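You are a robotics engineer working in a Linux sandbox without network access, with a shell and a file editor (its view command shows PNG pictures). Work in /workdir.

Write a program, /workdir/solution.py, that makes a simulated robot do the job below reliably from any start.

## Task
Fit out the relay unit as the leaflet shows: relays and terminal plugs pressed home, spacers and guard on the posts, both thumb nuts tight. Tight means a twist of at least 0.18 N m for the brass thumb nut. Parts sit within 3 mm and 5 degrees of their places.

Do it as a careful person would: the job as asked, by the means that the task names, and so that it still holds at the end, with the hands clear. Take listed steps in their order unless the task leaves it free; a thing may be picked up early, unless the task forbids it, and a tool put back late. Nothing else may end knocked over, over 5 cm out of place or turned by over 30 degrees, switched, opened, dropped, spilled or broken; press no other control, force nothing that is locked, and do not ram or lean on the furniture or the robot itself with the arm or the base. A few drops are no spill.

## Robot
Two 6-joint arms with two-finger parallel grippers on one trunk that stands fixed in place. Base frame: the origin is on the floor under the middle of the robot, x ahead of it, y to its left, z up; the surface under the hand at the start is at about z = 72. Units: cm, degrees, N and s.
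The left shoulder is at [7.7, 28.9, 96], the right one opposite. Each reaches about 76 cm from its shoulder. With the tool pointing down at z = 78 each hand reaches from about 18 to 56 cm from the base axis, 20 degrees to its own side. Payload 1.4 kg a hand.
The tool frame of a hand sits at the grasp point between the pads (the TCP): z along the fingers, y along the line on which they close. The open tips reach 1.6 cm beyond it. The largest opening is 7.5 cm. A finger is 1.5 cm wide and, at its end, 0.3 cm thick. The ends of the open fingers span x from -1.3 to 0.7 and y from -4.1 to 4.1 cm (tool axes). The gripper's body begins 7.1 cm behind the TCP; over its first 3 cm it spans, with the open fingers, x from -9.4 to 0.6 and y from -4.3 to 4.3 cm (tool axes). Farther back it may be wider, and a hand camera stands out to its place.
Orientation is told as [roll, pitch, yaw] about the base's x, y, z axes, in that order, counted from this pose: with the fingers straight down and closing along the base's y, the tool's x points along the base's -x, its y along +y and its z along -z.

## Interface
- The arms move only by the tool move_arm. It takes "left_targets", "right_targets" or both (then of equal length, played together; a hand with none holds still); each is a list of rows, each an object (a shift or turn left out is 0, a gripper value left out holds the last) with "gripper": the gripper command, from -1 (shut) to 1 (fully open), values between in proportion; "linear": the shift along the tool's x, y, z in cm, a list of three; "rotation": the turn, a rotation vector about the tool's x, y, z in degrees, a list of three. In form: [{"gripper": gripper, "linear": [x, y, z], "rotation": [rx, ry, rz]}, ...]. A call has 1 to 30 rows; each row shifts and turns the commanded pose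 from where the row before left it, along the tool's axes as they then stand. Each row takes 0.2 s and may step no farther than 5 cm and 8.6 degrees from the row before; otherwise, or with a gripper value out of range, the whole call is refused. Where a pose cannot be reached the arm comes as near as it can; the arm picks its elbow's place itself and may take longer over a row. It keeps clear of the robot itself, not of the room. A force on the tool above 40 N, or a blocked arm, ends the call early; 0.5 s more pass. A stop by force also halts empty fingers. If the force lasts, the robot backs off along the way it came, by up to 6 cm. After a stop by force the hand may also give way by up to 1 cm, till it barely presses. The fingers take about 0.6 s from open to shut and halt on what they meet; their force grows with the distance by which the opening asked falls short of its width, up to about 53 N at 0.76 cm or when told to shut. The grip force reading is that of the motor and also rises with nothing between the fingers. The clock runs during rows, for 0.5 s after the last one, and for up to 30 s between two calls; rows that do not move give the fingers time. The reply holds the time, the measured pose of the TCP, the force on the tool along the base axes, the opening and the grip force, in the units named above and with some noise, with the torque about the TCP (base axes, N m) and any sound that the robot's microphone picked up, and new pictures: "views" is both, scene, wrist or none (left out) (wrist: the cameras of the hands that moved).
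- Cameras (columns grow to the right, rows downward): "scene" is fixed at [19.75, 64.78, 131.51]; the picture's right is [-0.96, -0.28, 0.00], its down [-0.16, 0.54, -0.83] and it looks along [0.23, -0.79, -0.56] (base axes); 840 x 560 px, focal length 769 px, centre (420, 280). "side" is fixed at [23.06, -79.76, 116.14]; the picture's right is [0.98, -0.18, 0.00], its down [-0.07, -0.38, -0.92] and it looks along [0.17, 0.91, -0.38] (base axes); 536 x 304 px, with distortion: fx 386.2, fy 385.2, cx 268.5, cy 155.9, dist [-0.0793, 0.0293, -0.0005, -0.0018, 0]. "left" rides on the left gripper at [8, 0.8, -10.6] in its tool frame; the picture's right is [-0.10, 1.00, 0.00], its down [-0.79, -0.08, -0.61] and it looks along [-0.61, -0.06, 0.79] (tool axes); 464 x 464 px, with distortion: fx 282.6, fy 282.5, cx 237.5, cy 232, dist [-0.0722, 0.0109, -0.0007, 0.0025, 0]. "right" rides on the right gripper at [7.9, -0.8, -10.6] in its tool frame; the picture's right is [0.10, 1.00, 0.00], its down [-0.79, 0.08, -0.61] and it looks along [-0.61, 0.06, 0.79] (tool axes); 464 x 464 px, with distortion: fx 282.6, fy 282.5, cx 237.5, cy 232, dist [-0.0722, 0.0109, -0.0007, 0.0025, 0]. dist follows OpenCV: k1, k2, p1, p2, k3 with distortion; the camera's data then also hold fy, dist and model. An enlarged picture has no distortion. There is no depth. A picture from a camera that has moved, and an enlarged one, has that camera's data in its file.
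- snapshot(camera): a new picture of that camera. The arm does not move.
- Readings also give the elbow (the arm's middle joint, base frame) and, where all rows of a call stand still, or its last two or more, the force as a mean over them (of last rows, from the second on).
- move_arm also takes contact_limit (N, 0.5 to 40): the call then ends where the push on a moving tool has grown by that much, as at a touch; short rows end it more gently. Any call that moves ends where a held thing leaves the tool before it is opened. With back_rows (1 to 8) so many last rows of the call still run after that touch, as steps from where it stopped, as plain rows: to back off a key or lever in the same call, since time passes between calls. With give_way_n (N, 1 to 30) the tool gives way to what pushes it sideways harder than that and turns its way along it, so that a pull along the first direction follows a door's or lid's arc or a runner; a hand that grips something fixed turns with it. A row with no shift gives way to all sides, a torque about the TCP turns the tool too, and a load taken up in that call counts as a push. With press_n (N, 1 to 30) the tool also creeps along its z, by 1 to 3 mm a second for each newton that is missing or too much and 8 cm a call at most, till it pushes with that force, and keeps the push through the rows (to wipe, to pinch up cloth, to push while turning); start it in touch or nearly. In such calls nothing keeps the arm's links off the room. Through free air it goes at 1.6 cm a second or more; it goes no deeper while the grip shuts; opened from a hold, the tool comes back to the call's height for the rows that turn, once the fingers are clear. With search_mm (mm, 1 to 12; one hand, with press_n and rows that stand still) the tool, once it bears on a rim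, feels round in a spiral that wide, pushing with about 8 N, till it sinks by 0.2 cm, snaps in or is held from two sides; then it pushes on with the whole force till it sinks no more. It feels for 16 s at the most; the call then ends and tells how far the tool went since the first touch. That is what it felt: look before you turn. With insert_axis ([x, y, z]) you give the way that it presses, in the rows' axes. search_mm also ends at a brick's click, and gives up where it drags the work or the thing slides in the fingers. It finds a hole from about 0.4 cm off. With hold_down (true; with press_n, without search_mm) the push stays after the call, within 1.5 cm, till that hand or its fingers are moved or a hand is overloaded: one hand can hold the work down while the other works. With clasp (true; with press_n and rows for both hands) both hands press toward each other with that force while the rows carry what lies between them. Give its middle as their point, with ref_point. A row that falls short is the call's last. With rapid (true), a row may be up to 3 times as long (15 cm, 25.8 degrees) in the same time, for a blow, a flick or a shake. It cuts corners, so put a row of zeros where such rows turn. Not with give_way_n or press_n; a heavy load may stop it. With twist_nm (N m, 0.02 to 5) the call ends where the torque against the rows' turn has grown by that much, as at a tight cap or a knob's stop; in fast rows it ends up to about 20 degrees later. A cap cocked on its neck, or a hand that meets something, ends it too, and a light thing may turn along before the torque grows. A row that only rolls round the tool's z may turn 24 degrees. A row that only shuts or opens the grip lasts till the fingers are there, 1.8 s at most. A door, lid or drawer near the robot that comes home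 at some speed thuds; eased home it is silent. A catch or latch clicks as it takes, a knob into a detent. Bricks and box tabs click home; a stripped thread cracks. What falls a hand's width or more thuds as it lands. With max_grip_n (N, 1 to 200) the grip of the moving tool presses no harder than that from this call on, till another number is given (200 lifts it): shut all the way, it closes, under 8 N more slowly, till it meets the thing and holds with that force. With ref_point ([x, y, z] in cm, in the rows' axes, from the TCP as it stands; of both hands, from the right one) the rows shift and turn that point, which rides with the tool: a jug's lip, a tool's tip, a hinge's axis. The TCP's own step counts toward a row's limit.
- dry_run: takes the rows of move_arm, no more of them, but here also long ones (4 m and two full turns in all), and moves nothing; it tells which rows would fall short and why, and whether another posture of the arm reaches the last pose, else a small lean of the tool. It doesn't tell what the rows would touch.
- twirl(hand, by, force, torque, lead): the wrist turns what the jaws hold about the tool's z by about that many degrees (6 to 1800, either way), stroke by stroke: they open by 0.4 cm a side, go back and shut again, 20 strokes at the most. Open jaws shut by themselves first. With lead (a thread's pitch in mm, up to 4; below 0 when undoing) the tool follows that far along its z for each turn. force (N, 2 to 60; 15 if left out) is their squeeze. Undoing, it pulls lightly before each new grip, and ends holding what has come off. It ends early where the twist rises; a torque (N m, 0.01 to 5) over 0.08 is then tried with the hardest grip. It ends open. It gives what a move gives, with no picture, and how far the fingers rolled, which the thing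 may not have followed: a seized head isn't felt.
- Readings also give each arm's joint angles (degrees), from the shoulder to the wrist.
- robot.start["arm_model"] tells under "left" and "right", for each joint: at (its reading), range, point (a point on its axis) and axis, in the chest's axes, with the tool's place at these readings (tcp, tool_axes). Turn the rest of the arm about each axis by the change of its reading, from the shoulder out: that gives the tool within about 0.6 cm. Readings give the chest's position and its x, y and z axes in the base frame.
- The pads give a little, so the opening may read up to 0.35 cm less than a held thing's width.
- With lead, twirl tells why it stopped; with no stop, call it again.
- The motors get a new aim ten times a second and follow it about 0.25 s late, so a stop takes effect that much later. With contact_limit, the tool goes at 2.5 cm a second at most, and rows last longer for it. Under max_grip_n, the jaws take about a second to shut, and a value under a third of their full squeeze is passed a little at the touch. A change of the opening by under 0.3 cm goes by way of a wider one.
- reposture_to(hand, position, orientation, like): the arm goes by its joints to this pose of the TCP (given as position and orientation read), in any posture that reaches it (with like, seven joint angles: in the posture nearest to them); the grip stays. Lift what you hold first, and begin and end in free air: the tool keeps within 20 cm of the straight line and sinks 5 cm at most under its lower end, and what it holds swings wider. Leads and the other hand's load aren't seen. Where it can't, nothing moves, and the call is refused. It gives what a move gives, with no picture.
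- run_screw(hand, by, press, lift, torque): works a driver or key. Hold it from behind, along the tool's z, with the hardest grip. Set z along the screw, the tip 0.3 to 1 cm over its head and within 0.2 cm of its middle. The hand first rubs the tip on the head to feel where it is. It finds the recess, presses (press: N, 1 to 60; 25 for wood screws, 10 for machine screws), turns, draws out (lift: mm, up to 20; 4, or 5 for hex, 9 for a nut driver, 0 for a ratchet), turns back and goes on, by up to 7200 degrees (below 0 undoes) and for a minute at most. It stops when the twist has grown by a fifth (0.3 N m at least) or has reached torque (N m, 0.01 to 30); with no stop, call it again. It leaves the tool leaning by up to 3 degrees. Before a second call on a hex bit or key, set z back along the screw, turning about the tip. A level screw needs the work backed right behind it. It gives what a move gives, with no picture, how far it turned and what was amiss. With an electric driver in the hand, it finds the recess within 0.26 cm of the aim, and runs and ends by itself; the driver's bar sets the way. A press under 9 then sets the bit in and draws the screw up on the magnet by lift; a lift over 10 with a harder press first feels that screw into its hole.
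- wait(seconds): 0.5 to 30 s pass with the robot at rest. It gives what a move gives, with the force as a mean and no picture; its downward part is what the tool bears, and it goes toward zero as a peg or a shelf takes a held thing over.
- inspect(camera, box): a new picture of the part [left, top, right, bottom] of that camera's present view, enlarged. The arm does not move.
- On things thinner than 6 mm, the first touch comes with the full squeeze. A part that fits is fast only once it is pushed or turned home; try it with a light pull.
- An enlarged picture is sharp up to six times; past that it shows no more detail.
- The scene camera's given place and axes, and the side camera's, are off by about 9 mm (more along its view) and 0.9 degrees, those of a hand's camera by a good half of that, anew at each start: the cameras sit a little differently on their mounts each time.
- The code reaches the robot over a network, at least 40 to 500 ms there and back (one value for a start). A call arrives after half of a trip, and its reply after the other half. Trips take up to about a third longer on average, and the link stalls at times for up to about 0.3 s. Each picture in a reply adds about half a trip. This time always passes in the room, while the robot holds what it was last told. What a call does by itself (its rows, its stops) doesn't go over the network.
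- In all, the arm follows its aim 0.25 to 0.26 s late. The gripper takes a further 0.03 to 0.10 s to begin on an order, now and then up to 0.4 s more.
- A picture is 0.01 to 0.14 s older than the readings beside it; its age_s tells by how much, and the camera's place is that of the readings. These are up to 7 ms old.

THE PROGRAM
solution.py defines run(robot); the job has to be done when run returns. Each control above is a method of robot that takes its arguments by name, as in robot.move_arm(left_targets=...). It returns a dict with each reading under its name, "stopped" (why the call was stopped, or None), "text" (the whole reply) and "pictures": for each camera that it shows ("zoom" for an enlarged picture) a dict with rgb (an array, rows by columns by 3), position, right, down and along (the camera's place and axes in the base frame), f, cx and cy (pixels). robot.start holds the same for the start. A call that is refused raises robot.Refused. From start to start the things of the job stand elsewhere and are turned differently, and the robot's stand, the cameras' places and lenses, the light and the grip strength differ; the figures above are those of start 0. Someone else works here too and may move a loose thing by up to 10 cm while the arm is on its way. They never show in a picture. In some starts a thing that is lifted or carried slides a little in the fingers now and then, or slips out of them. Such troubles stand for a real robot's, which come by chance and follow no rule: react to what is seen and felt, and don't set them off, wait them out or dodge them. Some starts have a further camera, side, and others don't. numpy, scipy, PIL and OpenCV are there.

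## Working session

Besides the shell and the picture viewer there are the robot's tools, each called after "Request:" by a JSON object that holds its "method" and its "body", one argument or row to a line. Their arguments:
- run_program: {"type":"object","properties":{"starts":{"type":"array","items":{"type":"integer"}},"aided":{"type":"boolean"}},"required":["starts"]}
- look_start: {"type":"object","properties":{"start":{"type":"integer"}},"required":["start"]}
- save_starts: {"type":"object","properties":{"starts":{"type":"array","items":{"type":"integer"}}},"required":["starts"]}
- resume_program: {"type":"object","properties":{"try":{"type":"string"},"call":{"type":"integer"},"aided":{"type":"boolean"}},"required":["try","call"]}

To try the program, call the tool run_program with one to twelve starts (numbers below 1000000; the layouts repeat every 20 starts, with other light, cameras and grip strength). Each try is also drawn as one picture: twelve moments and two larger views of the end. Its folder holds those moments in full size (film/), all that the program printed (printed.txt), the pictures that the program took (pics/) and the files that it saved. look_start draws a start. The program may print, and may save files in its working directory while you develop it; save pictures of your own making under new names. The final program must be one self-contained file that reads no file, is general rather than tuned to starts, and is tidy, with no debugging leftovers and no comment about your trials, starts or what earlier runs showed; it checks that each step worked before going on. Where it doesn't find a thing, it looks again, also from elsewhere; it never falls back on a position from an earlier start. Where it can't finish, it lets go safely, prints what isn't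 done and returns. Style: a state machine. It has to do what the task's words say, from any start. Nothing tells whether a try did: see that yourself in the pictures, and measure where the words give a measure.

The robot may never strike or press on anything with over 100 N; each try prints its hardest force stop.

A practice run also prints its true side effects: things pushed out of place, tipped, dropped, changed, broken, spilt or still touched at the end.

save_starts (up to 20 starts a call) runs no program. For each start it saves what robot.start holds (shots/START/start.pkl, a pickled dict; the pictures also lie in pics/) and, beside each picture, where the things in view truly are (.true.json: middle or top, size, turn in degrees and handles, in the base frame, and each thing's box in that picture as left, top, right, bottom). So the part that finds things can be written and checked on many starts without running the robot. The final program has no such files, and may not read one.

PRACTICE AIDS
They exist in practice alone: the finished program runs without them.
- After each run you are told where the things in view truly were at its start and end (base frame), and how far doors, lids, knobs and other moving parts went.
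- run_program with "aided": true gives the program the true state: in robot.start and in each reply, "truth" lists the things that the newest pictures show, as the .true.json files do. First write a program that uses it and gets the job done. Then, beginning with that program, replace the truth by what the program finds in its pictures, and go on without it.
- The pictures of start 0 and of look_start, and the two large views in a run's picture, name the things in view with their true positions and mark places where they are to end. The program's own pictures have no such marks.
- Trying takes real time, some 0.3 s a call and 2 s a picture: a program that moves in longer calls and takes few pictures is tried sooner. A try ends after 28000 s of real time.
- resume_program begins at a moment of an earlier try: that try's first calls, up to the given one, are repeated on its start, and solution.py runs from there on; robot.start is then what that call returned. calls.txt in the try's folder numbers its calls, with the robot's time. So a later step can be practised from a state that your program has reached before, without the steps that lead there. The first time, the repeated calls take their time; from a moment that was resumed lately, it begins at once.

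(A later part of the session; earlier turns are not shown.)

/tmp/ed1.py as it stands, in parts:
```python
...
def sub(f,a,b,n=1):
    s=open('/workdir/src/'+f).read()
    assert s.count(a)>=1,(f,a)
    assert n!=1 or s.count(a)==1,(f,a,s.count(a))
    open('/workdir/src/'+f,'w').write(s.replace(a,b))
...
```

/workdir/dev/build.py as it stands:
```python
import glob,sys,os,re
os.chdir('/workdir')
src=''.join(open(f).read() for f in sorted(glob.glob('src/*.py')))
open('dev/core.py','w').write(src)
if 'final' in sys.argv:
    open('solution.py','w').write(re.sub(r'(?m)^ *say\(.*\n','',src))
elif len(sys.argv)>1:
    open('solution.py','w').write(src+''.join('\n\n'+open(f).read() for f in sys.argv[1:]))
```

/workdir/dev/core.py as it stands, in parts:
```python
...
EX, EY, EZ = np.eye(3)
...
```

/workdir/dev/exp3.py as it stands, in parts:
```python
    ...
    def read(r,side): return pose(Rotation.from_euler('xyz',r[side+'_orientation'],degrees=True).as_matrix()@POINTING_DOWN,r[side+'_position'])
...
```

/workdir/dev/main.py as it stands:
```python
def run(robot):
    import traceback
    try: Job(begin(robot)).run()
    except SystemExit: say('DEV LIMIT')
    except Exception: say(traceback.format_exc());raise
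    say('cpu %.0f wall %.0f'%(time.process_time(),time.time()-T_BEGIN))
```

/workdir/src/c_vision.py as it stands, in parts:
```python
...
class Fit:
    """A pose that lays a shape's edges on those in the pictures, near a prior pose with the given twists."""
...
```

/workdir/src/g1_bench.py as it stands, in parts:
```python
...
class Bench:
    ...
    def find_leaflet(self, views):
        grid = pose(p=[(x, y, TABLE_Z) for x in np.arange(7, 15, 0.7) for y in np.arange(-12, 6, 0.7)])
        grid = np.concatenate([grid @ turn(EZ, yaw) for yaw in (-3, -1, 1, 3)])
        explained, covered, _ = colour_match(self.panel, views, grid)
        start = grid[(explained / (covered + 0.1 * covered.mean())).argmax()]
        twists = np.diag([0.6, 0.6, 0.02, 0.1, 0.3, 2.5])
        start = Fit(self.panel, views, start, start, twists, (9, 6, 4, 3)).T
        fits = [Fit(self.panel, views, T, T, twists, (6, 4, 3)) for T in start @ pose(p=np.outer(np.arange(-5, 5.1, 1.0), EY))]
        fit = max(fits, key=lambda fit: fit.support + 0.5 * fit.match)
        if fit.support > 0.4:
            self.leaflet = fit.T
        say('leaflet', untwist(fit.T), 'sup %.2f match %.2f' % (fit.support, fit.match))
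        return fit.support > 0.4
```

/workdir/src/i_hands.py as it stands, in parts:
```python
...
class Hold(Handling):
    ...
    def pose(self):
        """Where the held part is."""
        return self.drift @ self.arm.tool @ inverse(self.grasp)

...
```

```bash
cd /workdir; cp -r src /tmp/src_038; python3 - <<'EOF'
exec(open('/tmp/ed1.py').read())
sub('g1_bench.py',"""        fits = [Fit(self.panel, views, T, T, twists, (6, 4, 3)) for T in start @ pose(p=np.outer(np.arange(-5, 5.1, 1.0), EY))]
""","""        slides = pose(p=np.outer(np.arange(-13, 7.1, 1.0) - start[1, 3], EY))
        fits = [Fit(self.panel, views, T, T, twists, (6, 4, 3)) for T in start @ slides]
""")
EOF
python3 dev/build.py dev/hook.py dev/main.py; cd dev; python3 t27.py '038*' ; cat ../src/i_hands.py
```

```text
038_start328 L[-0.08 -0.02 0.31] sup 0.62 match 0.32 cpu 1.4 
038_start342 L[-0.10 -0.05 0.49] sup 0.77 match 0.57 cpu 1.3 
038_start346 L[-0.09 0.08 -0.19] sup 0.69 match 0.34 cpu 1.3 
038_start347 L[-0.10 -0.02 0.07] sup 0.83 match 0.51 cpu 1.3 
038_start348 L[-0.08 -0.01 0.33] sup 0.82 match 0.59 cpu 1.3 
038_start349 L[-0.06 -0.03 0.20] sup 0.73 match 0.38 cpu 1.3 
038_start351 L[-0.08 0.00 -0.00] sup 0.78 match 0.58 cpu 1.3 
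038_start352 L[-0.03 0.02 0.19] sup 0.77 match 0.53 cpu 1.3 
038_start354 L[0.05 0.17 -0.21] sup 0.80 match 0.59 cpu 1.3 
038_start355 L[-0.08 0.13 -0.31] sup 0.79 match 0.42 cpu 1.3 
038_start358 L[-0.12 0.08 -0.53] sup 0.65 match 0.37 cpu 1.3 
038_start359 L[-0.10 0.03 -0.40] sup 0.79 match 0.55 cpu 1.3 


# ------------------------------------------------------------ handling parts

class Handling:
    """One arm at work on one part. The drift is what the calibration is seen to be off by at the unit."""

    def __init__(self, bench, arm, part):
        self.bench, self.arm, self.part, self.kind = bench, arm, part, part.kind
        self.space = bench.space(part)
        self.drift = np.eye(4)

    def above(self, tool, opening, least, load=None):
        """A pose over a tool pose at which the hand and its load are well clear of everything."""
        heights = np.arange(0, least + 8, 0.5)
        poses = pose(p=np.outer(heights, EZ)) @ tool
        merit = np.minimum(self.space.clearance(self.arm, poses, opening), 1.2) + np.minimum(self.arm.reach(poses) - 2, 0)
        merit += np.minimum(heights - least, 0)
        if load is not None:
            merit += np.minimum(self.space.distance(apply(poses, load)).min(-1), 2.0)
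        return poses[merit.argmax()]

    def see_unit(self, T):
        """Measures the drift, with the part at about T. Returns an enlarged picture of the part, placed by the unit."""
        arm, bench, shape = self.arm, self.bench, self.kind.shape
        centre = apply(inverse(self.drift) @ T, shape.centre)
        views = [arm.look(), arm.look(centre - 0.6 * EZ, shape.radius + 1.2)]
        cover = views[1].cover.copy()
        for view in views:
            view.T = self.drift @ view.T
            bench.obstruct(view, self.part, unit_too=False).obstruct(shape, T)
            view.T = inverse(self.drift) @ view.T
        doubt = inverse_twists(bench.place) @ arm.calibration.doubt(arm.q)
        twists = np.linalg.cholesky(2 * doubt @ doubt.T + np.diag([0.15, 0.15, 0.05, 0.05, 0.05, 0.3]) ** 2)
        fit = refit(bench.unit, views, bench.place, twists, 0)
        if fit.support < 0.65:
            slid = refit(bench.unit, views, bench.place, np.diag([0.7, 0.7, 0.2, 0.4, 0.4, 4]), 8, 100)
            fit = slid if slid.support > fit.support + 0.05 else fit
        if fit.support > 0.6 and (np.array(gap(fit.T, bench.place)) > (0.9, 1.5)).any():
            bench.move_unit(fit.T)
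            self.space = bench.space(self.part)
        say('  unit', apply(bench.place @ inverse(fit.T), centre) - centre, rotation_vector(fit.T), 'sup %.2f match %.2f seen %d' % (fit.support, fit.match, fit.seen), 'pic', views[0].n)
        if fit.support < 0.45:
            raise Setback('the unit is not seen where it stood', survey=True)
        self.drift = bench.place @ inverse(fit.T)
        views[1].T, views[1].cover = self.drift @ views[1].T, cover
        return bench.obstruct(views[1], self.part)

    def see_seated(self, seat, rise=0.0):
        """How high the part, let go, is seen over its seat; None where it is not seen there."""
        T = self.bench.place @ seat @ shift(z=rise)
        view = self.see_unit(T)
        seat = self.bench.place @ seat
        fit = refit(self.kind.shape, [view], seat @ shift(z=rise), np.diag([0.06, 0.06, 0.3, 0.7, 0.7, 1]), 0)
        say('  seated', untwist(inverse(seat) @ fit.T), 'sup %.2f match %.2f' % (fit.support, fit.match), 'pic', view.n)
        return self.height_of(inverse(seat) @ fit.T) if fit.plausible(0.5, 0.3) else None

    def seated(self, seat, rise, known=False):
        """Whether the part, let go at about that height, is all the way down; where it is not seen, a known height counts."""
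        height = self.see_seated(seat, rise)
        if height is None and not known:
            return False
        self.part.fast = self.kind.snaps and (rise if height is None else height) < 0.25
        return (rise if height is None else height) < self.kind.stop + 0.25

    def height_of(self, offset):
        """How high a part with this offset from its seat stands; of a tilted one, the higher end counts."""
        return max(offset[2, 3], (apply(offset, self.kind.hull) - self.kind.hull)[:, 2].max() - 0.1)

    def way_up(self, tool):
        """The steepest direction in which the open fingers pass along a part between them."""
        return unit(EZ - tool[:3, 1] * tool[2, 1])

    def withdraw(self):
        arm = self.arm
        arm.move(pose(p=1.5 * self.way_up(arm.tool)) @ arm.tool, 0.5)
        arm.move(self.above(arm.tool, arm.width, 1.0))


class Hold(Handling):
    """A part in the fingers, from the grasp to the release. The grasp is the tool's pose in the part's frame."""

    SQUEEZE = 30
    PECKS = 10

    def __init__(self, bench, arm, part, grasp, width):
        super().__init__(bench, arm, part)
        self.grasp = self.expected = grasp
        self.width, self.shut, self.engaged = width, False, False

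    @property
    def pose(self):
        """Where the held part is."""
        return self.drift @ self.arm.tool @ inverse(self.grasp)

    @property
    def load(self):
        return apply(inverse(self.grasp), np.r_[self.kind.hull, self.kind.shape.spot[:150]])

    @property
    def holding(self):
        return self.shut and self.arm.width > 0.6

    def tool_for(self, T):
        return inverse(self.drift) @ T @ self.grasp

    def go(self, T, pace, **options):
        """Takes the part straight to a pose."""
        if not self.arm.move(self.tool_for(T), pace, **options):
            raise Setback('the hand was stopped with the ' + self.kind.name)
        if self.shut and not self.holding:
            raise Setback('the %s slipped out' % self.kind.name)

    def lower(self, T, heights, up=EZ):
        """Comes down over T by stages, each of which makes up for the last one's miss."""
        for height in heights:
            goal = pose(p=height * up) @ T
            self.go(goal, 0.25 if gap(goal, self.pose)[0] < 1.6 else 0.7)

    # -- taking and leaving

    def take(self, spare):
        """Has a last look at the part from over it, and closes the fingers on it from that much wider."""
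        arm, part, bench, shape = self.arm, self.part, self.bench, self.kind.shape
        bench.use(arm)
        bench.travel(arm, self.above(part.T @ self.grasp, arm.OPEN, Planner.LIFT), arm.OPEN)
        view = bench.obstruct(arm.look(part.centre, shape.radius + 1), part)
        fit = refit(shape, [view], part.T, spread(part.T, part.centre, np.eye(3), (0.25, 0.25, 0.15), (1.5, 1.5, 4)))
        say('  pick fit', untwist(inverse(part.T) @ fit.T), 'sup %.2f match %.2f' % (fit.support, fit.match), 'pic', view.n)
        if fit.plausible(0.4, 0.3):
            part.T = fit.T
        elif self.space.distance(np.linspace(part.centre, view.T[:3, 3], 30)[4:]).min() > 0.8:
            raise Setback('the %s is not seen where it was' % self.kind.name)
        goal = self.tool_for(part.T)
        up = self.way_up(goal)
        arm.grip(self.width + spare)
        self.lower(part.T, (((part.corners - apply(goal, 1.6 * EZ)) @ up).max() + 0.5, 0.35, 0), up)
        say('  at grasp', untwist(inverse(goal) @ arm.tool))
        if gap(goal, arm.tool)[0] > 0.4:
            part.blocked.append(goal)
            raise Setback('the fingers did not get round the ' + self.kind.name)
        arm.grip(0, max_grip_n=self.SQUEEZE)
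        say('  closed', arm.width, self.width)
        if not -0.45 < arm.width - self.width < 0.25:
            raise Setback('the fingers did not close on the ' + self.kind.name)
        self.shut = True
        self.grasp = self.expected = self.squared(inverse(arm.tool) @ part.T)

    def lift(self):
        self.arm.relax()
        self.go(self.drift @ self.above(self.arm.tool, self.width, 2.0, self.load) @ inverse(self.grasp), 0.7)

    def look_in_hand(self):
        arm, shape = self.arm, self.kind.shape
        centre = apply(arm.tool @ inverse(self.grasp), shape.centre)
        view = self.bench.obstruct(arm.look(centre, shape.radius + 1), self.part)
        if self.space.distance(np.linspace(centre, view.T[:3, 3], 30)[4:]).min() > 0:
            self.see_part(view)

    def squared(self, inside):
        """The grasp once the pads have centred and squared a part that lay at this pose in the tool frame."""
        centre = apply(inside, self.kind.shape.centre)
        axes = self.kind.axes @ inside[:3, :3].T
        square = pose(swing(axes[axes[:, 1].argmax()], EY), centre * (1, 0, 1)) @ pose(p=-centre)
        return inverse(square @ inside)

    def see_part(self, view):
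        """Measures the grasp, and notes where the part has slid in the fingers."""
        shape, tool = self.kind.shape, view.T @ inverse(self.arm.calibration.mount)
        T = tool @ inverse(self.expected)
        near, far = (spread(T, apply(tool, PINCH), tool[:3, :3], shifts, turns)
                     for shifts, turns in (((0.1, 0.06, 0.1), (0.7, 1.5, 0.7)), ((0.45, 0.06, 0.45), (0.7, 12, 0.7))))
        fit, slid = refit(shape, [view], T, near), refit(shape, [view], T, far, 9)
        kept = Fit(shape, [view], tool @ inverse(self.grasp), T, near, (3, 2.5))
        say('  in hand', untwist(inverse(tool) @ fit.T @ self.expected), 'sup %.2f match %.2f kept %.2f' % (fit.support, fit.match, kept.support), '| wide', untwist(inverse(tool) @ slid.T @ self.expected), 'sup %.2f match %.2f' % (slid.support, slid.match), 'pic', view.n)
        fit = kept if kept.support > fit.support else fit
        fit = slid if slid.support > fit.support + (0.08 if slid.match > fit.match - 0.1 else 0.3) else fit
        self.grasp = inverse(fit.T) @ tool
        if fit is slid or fit.support > 0.7:
            self.expected = self.squared(inverse(tool) @ fit.T)
        if not fit.plausible(0.33, 0.2):
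            raise Setback('the %s is not seen as it should sit in the fingers' % self.kind.name)

    def carry(self, T):
        """Takes the part to a pose over T, just clear of the work."""
        goal = self.above(self.tool_for(T), self.width, 1.0, self.load)
        self.bench.travel(self.arm, goal, load=self.load, space=self.space)

    def release(self):
        arm = self.arm
        self.part.T = self.pose
        arm.relax()
        arm.grip(arm.width + Planner.GAP)
        self.shut = False
        self.withdraw()

    def put_down(self, T):
        """Sets the part down at T, or lets go as near over it as the hand can get."""
        self.carry(T)
        heights = np.arange(-0.3, 6, 0.1)
        room = self.space.clearance(self.arm, self.tool_for(pose(p=np.outer(heights + 0.3, EZ)) @ T), self.width)
        lowest = heights[np.minimum(room, 0.03).argmax()]
        self.lower(T, (lowest + 1.0, lowest + 0.55))
        self.go(shift(z=lowest) @ T, 0.15, trust=0)
        self.release()
        self.part.T[2, 3] = T[2, 3]

    # -- fitting

    def measure(self, seat):
        """How far the held part is beside its seat, and how high over it."""
        self.see_part(self.see_unit(self.pose))
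        offset = inverse(self.bench.place @ seat) @ self.pose
        say('  measured', untwist(offset))
        return offset[:2, 3], self.height_of(offset)

    def push(self, aim, height, pace):
        """Aims at a height over a pose on the unit; where the part is held back, the soft arm presses on it."""
        self.go(self.bench.place @ aim @ shift(z=height), pace, trust=0)
        say('  push %.2f' % height, untwist(inverse(self.bench.place @ aim) @ self.pose), st(self.arm))

    def press(self, tool, *forces):
        """Pushes on the part, about a tool pose, with one force after the other."""
        if not self.arm.press(tool, inverse(self.grasp)[:3, 3], forces):
            raise Setback('the hand was stopped with the ' + self.kind.name)
        self.part.fast |= self.kind.snaps and ('snap' in self.arm.heard or 'click' in self.arm.heard)
        say('  push %.2f' % -forces[-1][2], untwist(inverse(shift(z=-1) @ self.drift @ tool @ inverse(self.grasp)) @ shift(z=-1) @ self.pose), st(self.arm))

    def hover(self, seat, aim):
        """Brings the part just over its seat."""
        entry = self.kind.entry
        self.lower(self.bench.place @ aim, (entry + 0.7, entry + 0.45))
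        self.measure(seat)
        home = self.bench.place @ seat
        room = self.arm.reach(self.tool_for(home @ pose(p=[0 * EZ, entry * EZ])), 7).min()
        if room < 0.5 or self.space.clearance(self.arm, home @ self.grasp, self.width) < -0.12:
            raise Setback('the %s has slid too far in the fingers' % self.kind.name)
        self.lower(self.bench.place @ aim, [entry + 0.25])

    def press_home(self, seat, touched):
        """Tells whether the part, touching at that height, gives way to a firm push, and if so presses it home."""
        home = shift(z=-min(touched, self.kind.entry)) @ self.arm.tool
        for forces in ((3, 5.5), range(8, 28, 3)):
            for force in forces:
                self.press(home, -force * EZ)
                if self.part.fast:
                    self.engaged = True
                    return True
            beside, height = self.measure(seat)
            self.engaged = height < max(self.kind.entry - 0.17, touched - 0.08) and norm(beside) < 0.3
            if not self.engaged:
                break
        return self.engaged

    def wiggle(self, aim, bearing):
        """Rubs the part to and fro, in a star of strokes, on what holds it up over a pose on the unit."""
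        sideways = rotation(np.outer(bearing + 157.5 * np.arange(4), EZ)) @ EX
        self.press(self.tool_for(self.bench.place @ aim), *(2.5 * sideways), -0.3 * EZ)

    def height_on_post(self, seat):
        """How high the part is on its post, checking that the post is in it."""
        beside, height = self.measure(seat)
        self.engaged = norm(beside) < 0.6 and height < self.kind.entry - self.kind.chamfer - 0.35
        if not self.engaged:
            raise Setback('the %s is not on its post' % self.kind.name)
        return height

    def slide_down(self, seat):
        """Lowers the part along its post as far as it goes, also past the shoulder in which the thread ends."""
        self.engaged = True
        shoulder, stop = SHOULDER_Z - seat[2, 3] - self.kind.chamfer, self.kind.stop
        if shoulder > stop:
            self.push(seat, shoulder - 0.8, 0.15)
            for bearing in range(0, 360, 72):
                if self.height_on_post(seat) < shoulder - 0.22:
                    break
                self.wiggle(seat @ shift(z=shoulder - 0.8), bearing)
            else:
                return
        self.push(seat, stop - 0.3, 0.3)
        rest = self.height_on_post(seat) - stop
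        if rest > 0.25:
            self.press(shift(z=-min(rest, 0.8)) @ self.arm.tool, -2 * EZ, -4 * EZ)

    def insert(self, seat):
        """Touches down where pins and holes most likely meet till they do, and takes the part home."""
        entry, touch = self.kind.entry, self.kind.entry - self.kind.chamfer
        self.carry(self.bench.place @ seat @ shift(z=entry + 0.5))
        self.measure(seat)
        self.lower(self.bench.place @ seat, [entry + 1.0])
        self.measure(seat)
        offsets = np.stack(np.meshgrid(*[np.linspace(-0.45, 0.45, 31)] * 2), -1)
        belief = (1 + (norm(offsets) / 0.24) ** 2) ** -3
        for _ in range(self.PECKS):
            best = offsets.reshape(-1, 2)[cv2.GaussianBlur(belief, (0, 0), 2.5).argmax()]
            say(' peck', best)
            self.hover(seat, seat @ shift(*best))
            self.push(seat @ shift(*best), touch - 0.8, 0.1)
            beside, height = self.measure(seat)
            if self.kind.snaps:
                if norm(beside) < 0.3 and self.press_home(seat, height):
                    return
            elif height < touch - 0.35 and norm(beside) < 0.4:
                return self.slide_down(seat)
            belief *= 1 - 0.85 * np.exp(-0.5 * (norm(offsets - beside) / 0.09) ** 2)
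            self.arm.relax()
            self.go(shift(z=1.0) @ self.pose, 0.5)
        raise Setback('the %s did not go onto its seat' % self.kind.name)


class Screwing(Handling):
    """Turns a nut down its post stroke by stroke, and tightens it."""

    OPENING = 3.6
    STROKE = 120
    TORQUE, LASTING_TORQUE = 0.36, 0.3
    PITCH = 0.1

    def __init__(self, bench, part):
        super().__init__(bench, None, part)
        self.height = part.kind.stop
        self.arm, self.grasp, self.first, self.last = self.plan()
        self.angle, self.trim = self.first, np.zeros((2, 3))

    def plan(self):
        """The arm, its grasp, and the first and last angle of a stroke."""
        seat, angles, options = self.bench.place @ self.part.seat, np.arange(-360, 360, 10.0), []
        for arm in self.bench.arms:
            for lean in (0, 5, 10, 15, 20, 25, 30, 35, -10, -20):
                grasp = tool_pose(1.2 * EZ, 0, lean) @ pose(p=-PINCH)
                tools = seat @ turn(EZ, angles) @ grasp
                room = np.minimum(arm.reach(tools), arm.reach(shift(z=3) @ tools))
                room[self.space.clearance(arm, tools, self.OPENING) < 0.03] = 0
                room[self.space.clearance(arm, shift(z=3) @ tools, self.OPENING) < 1.0] = 0
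                room[1:][abs(np.diff(arm.calibration.joints(tools), axis=0)).max(1) > 40] = 0
                for steps in range(4, self.STROKE // 10 + 1, 2):
                    least = np.lib.stride_tricks.sliding_window_view(room, steps + 1).min(1)
                    k = least.argmax()
                    if least[k] > 2:
                        cost = 40 / steps + 8 / least[k] + abs(lean) / 20
                        options.append((cost, arm, grasp, angles[k + steps], angles[k]))
                        say('   option', arm.side, lean, angles[k + steps], angles[k], 'room %.1f cost %.2f' % (least[k], cost)) if steps == 12 else None
        if not options:
            raise Setback('no hand can turn the nut')
        return min(options, key=lambda option: option[0])[1:]

    def tools(self, angles, height):
        """Tool poses round the post, trimmed by what the hand has missed it by at the two ends of a stroke."""
        share = ((self.first - np.asarray(angles)) / (self.first - self.last))[..., None]
        trim = pose(p=self.trim[0] * (1 - share) + self.trim[1] * share)
        return trim @ self.bench.place @ self.part.seat @ shift(z=height) @ turn(EZ, angles) @ self.grasp

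    def swing_to(self, angle, height, step=7.0, **options):
        angles = np.linspace(self.angle, angle, int(abs(angle - self.angle) / step) + 2)[1:]
        arrived = self.arm.follow(self.arm.calibration.joints(self.tools(angles, height)), trust=0, **options)
        self.angle = angle if arrived else angle + (self.nut_pose()[1] - angle + 180) % 360 - 180
        return arrived

    def nut_pose(self):
        """Where the fingers would have the nut, from its seat, and at which angle."""
        offset = inverse(self.bench.place @ self.part.seat) @ self.drift @ self.arm.tool @ inverse(self.grasp)
        return offset[:3, 3], np.arctan2(offset[1, 0], offset[0, 0]) / RAD

    def check(self, end):
        """With the fingers open at one end of the stroke, measures the nut's height and the hand's miss."""
        height = self.see_seated(self.part.seat, self.height)
        if height is not None:
            self.height = 0.3 * self.height + 0.7 * height
        miss = (self.bench.place @ self.part.seat)[:3, :3] @ (self.nut_pose()[0] - self.height * EZ)
        self.trim[end] = np.clip(self.trim[end] - 0.55 * miss, -1, 1)
        say('  check', end, 'height %.2f' % self.height, 'miss', miss, 'trim', self.trim[end])
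        return height is not None, norm(miss * (1, 1, 0.7))

    def come_in(self):
        """Brings the open fingers round the nut and tries a stroke without it."""
        arm, bench = self.arm, self.bench
        bench.use(arm)
        bench.travel(arm, self.above(self.tools(self.first, self.height), self.OPENING, 2.5), self.OPENING + 0.8)
        height = self.see_seated(self.part.seat, self.height)
        if height is None:
            height = self.see_seated(self.part.seat, 0.1)
        if height is None:
            self.part.seat = None
            raise Setback('the nut is not seen on its post')
        self.height, post = height, (bench.place @ self.part.seat)[:3, 3]
        self.trim[:] = apply(inverse(self.drift), post) - post
        for rise in (1.5, 0.5, 0):
            arm.move(self.tools(self.first, self.height + rise), 0.4)
        self.swing_to(self.last, self.height)
        self.check(1)

    def go_back(self):
        self.swing_to(self.first, self.height)
        for tolerance in (0.22, 0.22, 0.26, 0.3, 0.35):
            seen, miss = self.check(0)
            if miss < tolerance:
                return seen
            self.swing_to(self.first, self.height)
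        raise Setback('the fingers do not get round the nut')

    def grip(self, force):
        self.arm.grip(0, max_grip_n=force)
        say('  gripped', self.arm.width)
        if not 2.1 < self.arm.width < 2.8:
            raise Setback('the fingers did not close on the nut')

    def run_down(self):
        """One stroke with a light grip. Tells whether the nut ran freely."""
        self.grip(30)
        press = 0.3 if self.height > self.kind.stop - 0.12 else 0.05
        free = self.swing_to(self.last, self.height - press, 7 if self.height > 0.15 else 4, twist_nm=0.2)
        say('  stroke', free, 'angle %.0f' % self.angle, self.nut_pose(), st(self.arm))
        return free and self.arm.torque[2] < 0.25

    def tighten(self):
        """One stroke in small steps with a hard grip. Tells whether the nut is tight."""
        self.grip(200)
        readings, tight = [0.0] * 8, False
        while self.angle > self.last and not tight:
            if not self.swing_to(max(self.angle - (6 if readings[-1] < 0.2 else 2.5), self.last), self.height, 1.5):
                raise Setback('the hand was stopped at the nut')
            readings.append(self.arm.torque[2])
            tight = np.mean(readings[-3:]) >= self.TORQUE or np.mean(readings[-8:]) >= self.LASTING_TORQUE
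        say('  tighten', np.array(readings[8:]), 'angle %.0f' % self.angle, self.nut_pose(), st(self.arm))
        return tight

    def let_go(self):
        self.arm.relax()
        self.angle += (self.nut_pose()[1] - self.angle + 180) % 360 - 180
        self.arm.grip(self.OPENING)

    def screw(self):
        self.come_in()
        bound = unseen = 0
        for stroke in range(int(3 * self.kind.stop / self.PITCH * 360 / (self.first - self.last))):
            unseen = 0 if self.go_back() else unseen + 1
            if unseen > 3:
                raise Setback('the nut is not seen on its post')
            if bound < (4 if self.height > 0.25 else 1):
                bound, tight = 0 if self.run_down() else bound + 1, False
            else:
                tight = self.tighten()
            self.let_go()
            if tight:
                self.withdraw()
                if (self.see_seated(self.part.seat, self.height) or 0) > 0.3:
                    raise Setback('the nut binds before it is down')
                return
            if self.angle < self.last + 10 and stroke % 3 == 0:
                self.swing_to(self.last, self.height)
                self.check(1)
        raise Setback('the nut did not run down')
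```

```bash
cd /workdir/runs; for s in 328 348 349 352; do echo "=== $s"; grep -n -B9 -A3 SETBACK 038_start$s/out.txt | cut -c1-210; done | head -190
```

```text
=== 328
553-  measured [0.33 0.20 2.62 0.08 -0.97 -0.26]
554-  push 0.90 [-0.05 -0.11 1.50 -0.05 -0.21 -0.14] F [2.10 0.50 1.10] M [-0.07 0.02 0.01] w 3.74 
555-  unit [-0.29 0.11 0.17] [-0.06 0.70 0.54] sup 0.86 match 0.46 seen 265 pic 206
556-  in hand [0.00 -0.00 0.02 0.03 -0.52 0.42] sup 0.93 match 0.91 kept 0.87 | wide [0.00 -0.00 0.02 0.03 -0.53 0.42] sup 0.93 match 0.91 pic 207
557-  measured [0.03 0.07 1.60 0.71 -0.57 0.07]
558- peck [-0.03 -0.06]
559-  unit [-0.40 -0.07 0.08] [0.15 0.81 0.59] sup 0.86 match 0.39 seen 272 pic 208
560-  in hand [-0.00 -0.00 -0.00 0.00 0.02 0.44] sup 0.91 match 0.90 kept 0.91 | wide [-0.00 -0.00 -0.00 0.00 0.02 0.44] sup 0.91 match 0.90 pic 209
561-  measured [-0.11 -0.18 2.60 -0.12 -0.44 -0.11]
562:SETBACK Setback('the guard has slid too far in the fingers')
563-## RECOVER guard clock 877
564-checkpoint 518 RECOVER
565-travel margin 0.54 stops 4
--
622-  measured [-0.20 -0.15 1.80 0.67 0.89 0.11]
623-  push 0.90 [0.16 0.13 1.72 0.42 -0.51 0.20] F [-0.90 -1.30 0.00] M [0.00 0.03 0.03] w 3.74 
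624-  unit [-0.23 0.02 0.14] [0.41 0.80 0.51] sup 0.91 match 0.41 seen 379 pic 233
625-  in hand [0.00 -0.01 -0.01 -0.37 0.03 0.35] sup 0.90 match 0.92 kept 0.90 | wide [0.02 -0.03 -0.10 -0.24 0.41 -0.13] sup 0.86 match 0.89 pic 234
626-  measured [0.26 0.03 1.69 -0.00 -1.19 0.08]
627- peck [0.00 0.00]
628-  unit [-0.78 -0.24 -0.31] [0.13 0.27 0.47] sup 0.86 match 0.34 seen 235 pic 235
629-  in hand [0.00 -0.01 -0.00 -0.31 0.02 0.29] sup 0.91 match 0.90 kept 0.91 | wide [0.00 -0.01 -0.00 -0.30 0.02 0.29] sup 0.91 match 0.90 pic 236
630-  measured [-0.28 -0.05 2.51 0.65 -0.65 0.11]
631:SETBACK Setback('the guard has slid too far in the fingers')
632-## RECOVER guard clock 1003
633-checkpoint 590 RECOVER
634-travel margin 2.04 stops 4
--
724-examine nut [271, 272] [-14.08 -4.79 -1.19 0.38 0.72 -148.80] sup 0.94 match 0.86 lead 0.29
725-## PICK nut clock 1170
726-  total 1.8
727-  plan right width 2.6 tool [5.24 -19.54 29.69] at [-14.09 -4.80 -0.41]
728-travel margin 6.64 stops 2
729-  pick fit [0.01 -0.07 -0.14 0.35 0.09 -1.64] sup 0.96 match 0.91 pic 273
730-  at grasp [-0.07 -0.02 -0.07 -0.02 -0.07 -0.00]
731-  closed 2.32 2.6
732-## ROUTE nut clock 1184
733:SETBACK Setback('the hand was stopped with the nut')
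734-## RECOVER nut clock 1187
735-checkpoint 703 RECOVER
736-## SURVEY nut clock 1191
=== 348
743-travel margin 0.93 stops 2
744-travel margin 1.40 stops 2
745-travel margin 6.83 stops 2
746-examine nut [276, 277] [-15.53 13.94 -1.27 -0.06 0.20 53.15] sup 0.86 match 0.90 lead 0.29
747-## PICK nut clock 1245
748-  total 2.1
749-  plan left width 2.6 tool [-15.69 -27.18 -58.57] at [-15.53 13.94 -0.41]
750-travel margin 6.77 stops 2
751-  pick fit [-0.64 -0.18 -0.02 0.10 0.04 0.15] sup 0.05 match -0.66 pic 278
752:SETBACK Setback('the nut is not seen where it was')
753-## RECOVER nut clock 1252
754-checkpoint 775 RECOVER
755-## CHOOSE nut clock 1255
=== 349
769-  pick fit [-0.07 -0.10 -0.15 0.22 -0.01 -3.30] sup 0.88 match 0.74 pic 298
770-  at grasp [-0.12 -0.04 -0.09 0.03 -0.28 0.01]
771-  closed 2.31 2.6
772-## ROUTE nut clock 1218
773-  in hand [-0.05 0.01 0.00 0.80 0.26 -1.13] sup 0.98 match 0.89 kept 0.66 | wide [-0.05 0.01 0.01 0.79 0.26 -1.14] sup 0.98 match 0.89 pic 299
774-  route True [1.80 -6.80 5.25 0.00 0.00 0.00] tool [6.31 -19.69 28.70]
775-## INSERT nut clock 1221
776-checkpoint 791 INSERT
777-travel margin 1.19 stops 2
778:SETBACK Setback('the right arm was held up on its way')
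779-## RECOVER nut clock 1224
780-checkpoint 792 RECOVER
781-## SURVEY nut clock 1227
=== 352
497-## PICK nut clock 693
498-  total 2.0
499-  plan right width 2.6 tool [4.52 -21.85 123.63] at [-18.22 5.34 -1.15]
500-travel margin 1.15 stops 2
501-  pick fit [0.01 -0.01 -0.03 0.26 0.00 1.77] sup 0.98 match 0.85 pic 183
502-  at grasp [0.10 0.13 0.01 -0.12 -0.02 -0.04]
503-  closed 2.39 2.6
504-## ROUTE nut clock 710
505-  in hand [0.26 -0.02 0.09 0.31 -1.91 -0.05] sup 0.26 match 0.86 kept 0.10 | wide [0.26 0.05 0.54 -0.11 -10.97 0.07] sup 0.28 match 0.89 pic 184
506:SETBACK Setback('the nut is not seen as it should sit in the fingers')
507-## RECOVER nut clock 712
508-checkpoint 469 RECOVER
509-travel margin 3.20 stops 2
--
512-## EXAMINE nut clock 731
513-travel margin 1.20 stops 2
514-travel margin 6.74 stops 2
515-examine nut [185, 186] [-2.26 -27.85 -2.13 0.50 0.03 -157.45] sup 0.92 match 0.70 lead 0.27
516-## PICK nut clock 738
517-  total 1.4
518-  plan right width 2.6 tool [0.00 -20.00 0.00] at [-2.27 -27.85 -1.31]
519-travel margin 6.78 stops 2
520-  pick fit [0.00 -0.00 0.00 0.00 0.00 -0.00] sup 0.00 match -0.70 pic 187
521:SETBACK Setback('the nut is not seen where it was')
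522-## RECOVER nut clock 743
523-checkpoint 485 RECOVER
524-## CHOOSE nut clock 746
```

```bash
cd /workdir/runs; sed -n 520,720p 038_start328/out.txt | grep -v "^travel\|^checkpoint" | cut -c1-200 | head -150; sed -n 733,790p 038_start328/out.txt | cut -c1-180
```

```text
spots guard 0.30 [16.80 15.50 1.00] 0.58 [18.10 16.00 1.10] 0.93 [-11.10 -17.00 0.70]
spots guard 0.30 [16.80 15.50 1.00] 0.58 [18.10 16.00 1.10]
spots guard -0.03 [16.80 15.50 1.00]
spots nut 0.39 [8.10 -16.00 -1.30] 0.50 [-15.10 14.10 -0.60]
spots nut 0.39 [8.10 -16.00 -1.30]
## CHOOSE guard clock 825
## EXAMINE guard clock 825
examine guard [196, 197] [-11.18 -17.08 0.63 -0.17 0.69 -178.90] sup 0.88 match 0.93 lead 0.32
## PICK guard clock 836
  total 6.4
  plan right width 3.8 tool [32.10 -31.33 86.91] at [-11.18 -17.08 0.43]
  pick fit [-0.17 0.03 0.01 -0.48 -0.22 0.33] sup 0.99 match 0.94 pic 198
  at grasp [0.01 0.01 -0.00 -0.07 -0.09 -0.00]
  closed 3.74 3.76
## ROUTE guard clock 850
  in hand [-0.02 -0.02 -0.12 -0.17 0.17 0.71] sup 0.93 match 0.85 kept 0.79 | wide [-0.02 -0.02 -0.12 -0.16 0.17 0.69] sup 0.93 match 0.85 pic 199
  route True [1.80 0.00 4.90 0.00 0.00 0.00] tool [31.31 -31.95 86.53]
## INSERT guard clock 853
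  unit [-0.25 -0.03 0.11] [0.22 0.79 0.54] sup 0.94 match 0.42 seen 320 pic 200
  in hand [0.01 -0.02 -0.04 -0.12 0.10 0.43] sup 0.90 match 0.88 kept 0.91 | wide [-0.00 -0.01 -0.03 0.19 0.14 0.15] sup 0.93 match 0.89 pic 201
  measured [-0.36 -0.08 4.16 -0.50 -0.76 -0.61]
  unit [-0.55 -0.22 -0.04] [0.06 0.12 0.31] sup 0.48 match 0.32 seen 304 pic 202
  in hand [0.00 0.00 -0.00 0.00 0.00 0.52] sup 0.91 match 0.92 kept 0.91 | wide [0.00 0.00 -0.00 0.00 0.00 0.52] sup 0.91 match 0.92 pic 203
  measured [-0.24 -0.23 2.47 -0.08 0.71 0.04]
 peck [0.00 0.00]
  unit [-0.38 -0.05 0.07] [0.18 0.49 0.77] sup 0.91 match 0.56 seen 277 pic 204
  in hand [0.01 -0.01 -0.02 -0.09 0.07 0.49] sup 0.91 match 0.91 kept 0.88 | wide [0.01 -0.01 -0.02 -0.09 0.08 0.49] sup 0.91 match 0.91 pic 205
  measured [0.33 0.20 2.62 0.08 -0.97 -0.26]
  push 0.90 [-0.05 -0.11 1.50 -0.05 -0.21 -0.14] F [2.10 0.50 1.10] M [-0.07 0.02 0.01] w 3.74 
  unit [-0.29 0.11 0.17] [-0.06 0.70 0.54] sup 0.86 match 0.46 seen 265 pic 206
  in hand [0.00 -0.00 0.02 0.03 -0.52 0.42] sup 0.93 match 0.91 kept 0.87 | wide [0.00 -0.00 0.02 0.03 -0.53 0.42] sup 0.93 match 0.91 pic 207
  measured [0.03 0.07 1.60 0.71 -0.57 0.07]
 peck [-0.03 -0.06]
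  unit [-0.40 -0.07 0.08] [0.15 0.81 0.59] sup 0.86 match 0.39 seen 272 pic 208
  in hand [-0.00 -0.00 -0.00 0.00 0.02 0.44] sup 0.91 match 0.90 kept 0.91 | wide [-0.00 -0.00 -0.00 0.00 0.02 0.44] sup 0.91 match 0.90 pic 209
  measured [-0.11 -0.18 2.60 -0.12 -0.44 -0.11]
SETBACK Setback('the guard has slid too far in the fingers')
## RECOVER guard clock 877
## CHOOSE guard clock 895
## EXAMINE guard clock 895
examine guard [210, 211] [18.24 14.91 -0.02 -18.46 17.63 90.67] sup 0.37 match 0.87 lead 0.22
examine guard [210, 211, 212] [17.28 16.21 1.12 -3.64 -32.61 -73.78] sup 0.25 match 0.71 lead 0.06
## SURVEY guard clock 914
  find unit (array([0.25, 0.07, 0.02, -0.11, -0.12, 0.22]), np.float64(0.9346144196817961))
leads guard 
spots guard 0.34 [16.80 15.40 0.50] 0.90 [-13.30 4.60 -0.50] 0.13 [17.10 15.80 0.50]
spots guard 0.34 [16.80 15.40 0.50] 0.13 [17.10 15.80 0.50]
spots nut 0.62 [-15.50 14.20 -0.30] 0.42 [7.70 -16.10 -0.90]
spots nut 0.42 [7.70 -16.10 -0.90]
## CHOOSE guard clock 953
## EXAMINE guard clock 953
examine guard [223, 224] [-13.44 4.44 -0.57 0.89 0.78 -177.06] sup 0.96 match 0.93 lead 0.43
## PICK guard clock 965
  total 9.1
  plan right width 3.8 tool [32.31 -30.70 88.78] at [-13.44 4.44 -0.51]
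  pick fit [-0.16 0.20 -0.33 -0.47 0.32 0.17] sup 1.00 match 0.94 pic 225
  at grasp [-0.12 -0.00 -0.09 -0.15 -0.18 -0.05]
  closed 3.74 3.76
## ROUTE guard clock 978
  in hand [-0.06 -0.01 -0.04 -0.46 -0.01 0.40] sup 0.94 match 0.93 kept 0.90 | wide [-0.07 -0.00 -0.03 -0.44 -0.04 0.43] sup 0.94 match 0.93 pic 226
  route True [1.80 0.00 4.90 0.00 0.00 0.00] tool [30.91 -31.82 86.20]
## INSERT guard clock 981
  unit [-0.36 0.18 0.06] [0.14 0.52 0.46] sup 0.90 match 0.55 seen 308 pic 227
  in hand [0.01 -0.02 -0.03 -0.48 0.07 0.35] sup 0.92 match 0.93 kept 0.92 | wide [0.01 -0.02 -0.03 -0.47 0.07 0.35] sup 0.92 match 0.92 pic 228
  measured [-0.01 0.28 4.56 -0.50 -1.14 -0.44]
  unit [-0.41 0.19 0.04] [0.04 0.67 0.42] sup 0.88 match 0.41 seen 261 pic 229
  in hand [-0.00 -0.01 0.01 -0.43 -0.06 0.37] sup 0.90 match 0.90 kept 0.90 | wide [-0.00 -0.01 0.01 -0.43 -0.06 0.38] sup 0.90 match 0.90 pic 230
  measured [-0.36 -0.12 2.34 -0.30 0.31 -0.15]
 peck [0.00 0.00]
  unit [-0.33 0.12 0.18] [0.01 0.15 0.38] sup 0.77 match 0.33 seen 211 pic 231
  in hand [0.01 -0.01 0.01 -0.39 -0.65 0.38] sup 0.92 match 0.91 kept 0.83 | wide [0.01 -0.01 0.01 -0.39 -0.65 0.39] sup 0.92 match 0.91 pic 232
  measured [-0.20 -0.15 1.80 0.67 0.89 0.11]
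  push 0.90 [0.16 0.13 1.72 0.42 -0.51 0.20] F [-0.90 -1.30 0.00] M [0.00 0.03 0.03] w 3.74 
  unit [-0.23 0.02 0.14] [0.41 0.80 0.51] sup 0.91 match 0.41 seen 379 pic 233
  in hand [0.00 -0.01 -0.01 -0.37 0.03 0.35] sup 0.90 match 0.92 kept 0.90 | wide [0.02 -0.03 -0.10 -0.24 0.41 -0.13] sup 0.86 match 0.89 pic 234
  measured [0.26 0.03 1.69 -0.00 -1.19 0.08]
 peck [0.00 0.00]
  unit [-0.78 -0.24 -0.31] [0.13 0.27 0.47] sup 0.86 match 0.34 seen 235 pic 235
  in hand [0.00 -0.01 -0.00 -0.31 0.02 0.29] sup 0.91 match 0.90 kept 0.91 | wide [0.00 -0.01 -0.00 -0.30 0.02 0.29] sup 0.91 match 0.90 pic 236
  measured [-0.28 -0.05 2.51 0.65 -0.65 0.11]
SETBACK Setback('the guard has slid too far in the fingers')
## RECOVER guard clock 1003
## CHOOSE guard clock 1021
## EXAMINE guard clock 1021
examine guard [237, 238] [-13.18 4.50 -0.56 0.09 -0.53 -31.84] sup 0.95 match 0.93 lead 0.42
## PICK guard clock 1028
  total 8.4
  plan right width 3.8 tool [20.27 -36.45 55.69] at [-13.18 4.50 -0.51]
  pick fit [0.08 -0.10 -0.36 -0.03 0.24 0.04] sup 0.99 match 0.94 pic 239
  at grasp [0.03 0.02 -0.16 -0.13 0.10 -0.26]
  closed 3.74 3.76
## ROUTE guard clock 1042
  in hand [-0.06 -0.01 -0.02 -0.08 -0.20 0.49] sup 0.92 match 0.92 kept 0.92 | wide [-0.06 -0.01 -0.02 -0.08 -0.20 0.49] sup 0.92 match 0.92 pic 240
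  route True [1.80 0.00 4.90 0.00 0.00 0.00] tool [31.06 -31.44 86.45]
## INSERT guard clock 1044
  unit [-0.38 0.04 0.03] [0.04 0.35 0.47] sup 0.57 match 0.30 seen 341 pic 241
  in hand [0.01 -0.01 -0.00 -0.18 0.01 0.49] sup 0.92 match 0.91 kept 0.92 | wide [0.01 -0.01 -0.00 -0.18 0.01 0.48] sup 0.92 match 0.91 pic 242
  measured [0.08 0.21 4.96 0.24 -1.32 -0.63]
  unit [-0.43 0.15 0.11] [0.01 0.69 0.42] sup 0.83 match 0.37 seen 272 pic 243
  in hand [-0.01 0.01 0.03 -0.03 -0.11 0.48] sup 0.91 match 0.92 kept 0.91 | wide [-0.00 -0.00 0.01 -0.12 -0.01 0.43] sup 0.91 match 0.92 pic 244
  measured [-0.50 -0.03 2.18 -0.20 0.42 -0.00]
 peck [0.00 0.00]
  unit [-0.50 0.09 0.08] [0.20 0.45 0.84] sup 0.82 match 0.31 seen 282 pic 245
  in hand [0.01 -0.00 -0.02 -0.09 0.07 0.44] sup 0.91 match 0.92 kept 0.91 | wide [0.01 -0.00 -0.02 -0.09 0.08 0.44] sup 0.90 match 0.92 pic 246
  measured [-0.11 -0.10 2.05 -0.40 0.49 -0.43]
  push 0.90 [0.21 -0.02 1.52 0.42 -0.49 0.08] F [-1.70 -0.40 0.70] M [-0.10 0.00 0.01] w 3.74 
  unit [-0.49 0.11 0.12] [0.37 0.55 0.30] sup 0.86 match 0.44 seen 347 pic 247
  in hand [-0.01 0.00 0.00 -0.07 0.50 0.46] sup 0.91 match 0.92 kept 0.91 | wide [-0.01 0.00 0.00 -0.07 0.50 0.46] sup 0.91 match 0.92 pic 248
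  measured [0.21 0.01 1.56 -0.25 -0.56 0.64]
 peck [-0.03 0.00]
  unit [-0.40 0.02 0.11] [0.12 0.58 0.43] sup 0.82 match 0.45 seen 258 pic 249
  in hand [-0.00 0.00 -0.01 -0.05 0.25 0.38] sup 0.91 match 0.91 kept 0.90 | wide [-0.00 -0.00 -0.01 -0.06 0.25 0.40] sup 0.91 match 0.91 pic 250
  measured [-0.05 -0.14 2.21 0.12 -0.02 0.27]
  push 0.90 [0.20 0.02 1.59 0.35 -0.60 -0.32] F [-0.30 -0.80 1.30] M [-0.14 0.00 0.00] w 3.74 
  unit [-0.22 0.06 0.15] [0.36 0.74 0.50] sup 0.89 match 0.51 seen 357 pic 251
  in hand [0.00 -0.00 -0.00 -0.11 -0.10 0.39] sup 0.89 match 0.91 kept 0.89 | wide [0.03 -0.03 -0.09 -0.12 0.21 0.06] sup 0.89 match 0.88 pic 252
  measured [0.34 0.06 1.63 0.21 -0.70 -0.34]
 peck [-0.03 0.00]
  unit [-0.31 0.02 0.12] [0.33 0.87 0.60] sup 0.91 match 0.41 seen 298 pic 253
  in hand [-0.00 -0.00 0.00 -0.09 -0.01 0.40] sup 0.91 match 0.91 kept 0.91 | wide [-0.00 -0.00 0.00 -0.09 -0.01 0.40] sup 0.91 match 0.92 pic 254
  measured [-0.05 -0.09 2.29 0.03 -0.33 -0.14]
  push 0.90 [0.10 0.04 1.12 -0.08 -0.25 0.02] F [-2.10 -0.30 -0.60] M [-0.04 0.02 -0.04] w 3.74 
  unit [-0.25 -0.02 0.12] [0.45 0.52 0.51] sup 0.91 match 0.40 seen 333 pic 255
  in hand [-0.00 0.00 0.01 -0.05 -0.05 0.40] sup 0.90 match 0.94 kept 0.90 | wide [-0.01 0.00 0.01 -0.05 -0.06 0.41] sup 0.90 match 0.94 pic 256
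  measured [0.11 0.01 1.11 -0.14 0.07 0.08]
  push -0.35 [0.05 0.07 0.38 0.27 -0.21 0.04] F [-3.90 -1.90 -0.10] M [-0.03 -0.06 0.02] w 3.74 
  unit [-0.19 0.01 0.15] [0.47 0.64 0.45] sup 0.93 match 0.50 seen 432 pic 257
  in hand [-0.00 0.01 0.00 -0.03 0.03 0.42] sup 0.91 match 0.91 kept 0.91 | wide [-0.00 0.01 0.00 -0.03 0.03 0.42] sup 0.91 match 0.91 pic 258
  measured [0.10 0.11 0.42 0.22 -0.35 0.08]
  push 0.30 [0.21 -0.13 0.74 0.51 -0.03 -0.25] F [-10.10 -2.90 0.90] M [0.05 -0.07 0.00] w 3.74 
  unit [-0.30 0.25 0.18] [0.33 0.69 0.34] sup 0.89 match 0.46 seen 440 pic 259
  in hand [-0.01 0.00 -0.01 -0.08 0.38 0.31] sup 0.93 match 0.92 kept 0.92 | wide [-0.01 0.00 -0.00 -0.06 0.37 0.32] sup 0.92 match 0.90 pic 260
  measured [0.11 0.10 0.42 0.26 -0.12 -0.04]
  push 0.30 [0.06 0.01 0.38 0.57 -0.19 -0.09] F [-15.60 -4.50 0.80] M [0.07 0.00 -0.02] w 3.74 
  unit [-0.30 0.30 0.23] [0.40 0.51 0.13] sup 0.87 match 0.46 seen 407 pic 261
  in hand [-0.01 0.01 -0.01 0.01 0.27 0.26] sup 0.89 match 0.89 kept 0.90 | wide [-0.01 0.01 -0.01 0.00 0.27 0.26] sup 0.89 match 0.89 pic 262
  measured [0.05 0.06 0.08 0.24 -0.09 0.11]
  push -0.30 [0.05 0.09 0.09 0.45 -0.15 -0.24] F [-4.30 -0.90 -0.70] M [-0.01 -0.01 -0.01] w 3.74 
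  unit [-0.28 0.28 0.15] [0.49 0.47 0.10] sup 0.90 match 0.49 seen 499 pic 263
  in hand [-0.01 0.01 0.01 -0.02 0.13 0.27] sup 0.91 match 0.92 kept 0.91 | wide [-0.01 0.01 0.01 -0.02 0.13 0.27] sup 0.91 match 0.92 pic 264
  measured [0.08 0.08 -0.00 0.22 -0.09 -0.21]
## CHECK guard clock 1111
  unit [-0.22 0.17 0.11] [0.26 0.22 0.39] sup 0.90 match 0.59 seen 652 pic 265
  seated [0.11 -0.01 0.00 0.14 0.28 -0.22] sup 0.99 match 0.94 pic 266
## CHOOSE guard clock 1117
## EXAMINE nut clock 1117
examine nut [267, 268] [7.84 -16.08 -1.88 19.76 11.63 115.99] sup 0.92 match 0.82 lead 0.28
## PICK nut clock 1126
  total 9.0
  plan right width 2.6 tool [-0.24 -30.84 -0.86] at [8.05 -16.08 -1.27]
SETBACK Setback('the hand was stopped with the nut')
## RECOVER nut clock 1187
checkpoint 703 RECOVER
## SURVEY nut clock 1191
checkpoint 706 SURVEY
travel margin 5.52 stops 2
travel margin 5.82 stops 2
travel margin 6.08 stops 2
travel margin 5.50 stops 2
travel margin 5.34 stops 2
travel margin 1.13 stops 2
travel margin 1.43 stops 2
travel margin 5.70 stops 2
travel margin 6.19 stops 2
travel margin 5.42 stops 2
travel margin 5.40 stops 2
  find unit (array([0.27, 0.06, 0.10, 0.08, -0.02, 0.12]), np.float64(0.7633403698315868))
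leads nut 
spots nut 0.53 [-15.10 14.00 -0.60] 0.42 [-14.00 -4.90 -0.20]
spots nut 0.42 [-14.00 -4.90 -0.20]
## CHOOSE nut clock 1226
checkpoint 727 CHOOSE
## EXAMINE nut clock 1226
travel margin 5.81 stops 2
travel margin 6.70 stops 2
examine nut [284, 285] [-14.18 -4.87 -1.12 0.05 0.16 63.36] sup 0.86 match 0.90 lead 0.27
## PICK nut clock 1237
  total 1.8
  plan right width 2.6 tool [5.24 -19.54 29.69] at [-14.18 -4.87 -0.41]
travel margin 1.13 stops 2
travel margin 1.34 stops 2
  pick fit [-0.05 -0.22 -0.15 0.42 0.03 -1.45] sup 0.97 match 0.91 pic 286
  at grasp [-0.06 0.05 -0.14 -0.04 -0.19 -0.12]
  closed 2.32 2.6
## ROUTE nut clock 1260
  in hand [-0.13 0.02 0.03 0.64 1.05 0.78] sup 1.00 match 0.91 kept 0.27 | wide [-0.13 0.02 0.03 0.64 1.05 0.78] sup 1.00 match 0.91 pic 287
  route True [1.80 -6.80 5.25 0.00 0.00 0.00] tool [6.03 -20.55 30.54]
## INSERT nut clock 1263
checkpoint 742 INSERT
travel margin 0.28 stops 2
  unit [-0.07 0.13 0.07] [0.01 -0.00 0.04] sup 0.91 match 0.73 seen 704 pic 288
  in hand [0.00 0.02 0.00 0.62 -0.04 0.66] sup 0.97 match 0.89 kept 0.74 | wide [0.00 0.02 0.00 0.62 -0.04 0.66] sup 0.97 match 0.89 pic 289
  measured [-0.18 0.10 3.82 0.05 0.06 -0.22]
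  unit [-0.07 0.17 0.05] [0.03 -0.00 0.06] sup 0.90 match 0.72 seen 785 pic 290
  in hand [-0.00 0.02 -0.00 0.62 0.04 0.68] sup 0.94 match 0.89 kept 0.73 | wide [0.01 -0.01 -0.02 0.07 0.04 -1.07] sup 0.94 match 0.88 pic 291
  measured [0.18 0.06 2.62 -0.12 -0.23 0.14]
 peck [0.00 0.00]
  unit [-0.09 0.15 0.07] [0.15 0.12 -0.02] sup 0.92 match 0.73 seen 823 pic 292
  in hand [-0.00 0.02 0.00 0.65 -0.01 0.69] sup 0.96 match 0.89 kept 0.75 | wide [-0.00 0.02 0.00 0.65 -0.01 0.69] sup 0.96 match 0.89 pic 293
  measured [-0.06 -0.02 1.77 -0.21 -0.10 0.16]
  push 0.55 [-0.04 -0.02 0.58 0.06 0.19 -0.10] F [-2.60 -1.70 -0.10] M [-0.01 -0.06 -0.01] w 2.32 
  unit [-0.06 0.13 0.10] [0.14 0.13 -0.11] sup 0.89 match 0.72 seen 933 pic 294
  in hand [-0.00 0.01 0.00 0.41 -0.02 0.76] sup 0.91 match 0.89 kept 0.68 | wide [-0.00 0.01 0.00 0.41 -0.02 0.76] sup 0.91 match 0.89 pic 295
  measured [-0.00 -0.03 0.60 0.30 0.29 0.01]
  push 0.32 [-0.03 0.05 0.60 0.32 0.08 0.08] F [5.40 2.40 0.30] M [0.01 -0.04 0.00] w 2.32 
  unit [-0.03 0.06 0.10] [0.13 0.12 -0.04] sup 0.90 match 0.71 seen 940 pic 296
  in hand [-0.01 0.01 0.00 0.38 0.19 0.76] sup 0.91 match 0.89 kept 0.71 | wide [-0.01 0.01 0.00 0.38 0.19 0.76] sup 0.91 match 0.89 pic 297
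  measured [0.00 -0.03 0.60 0.26 0.26 0.02]
```

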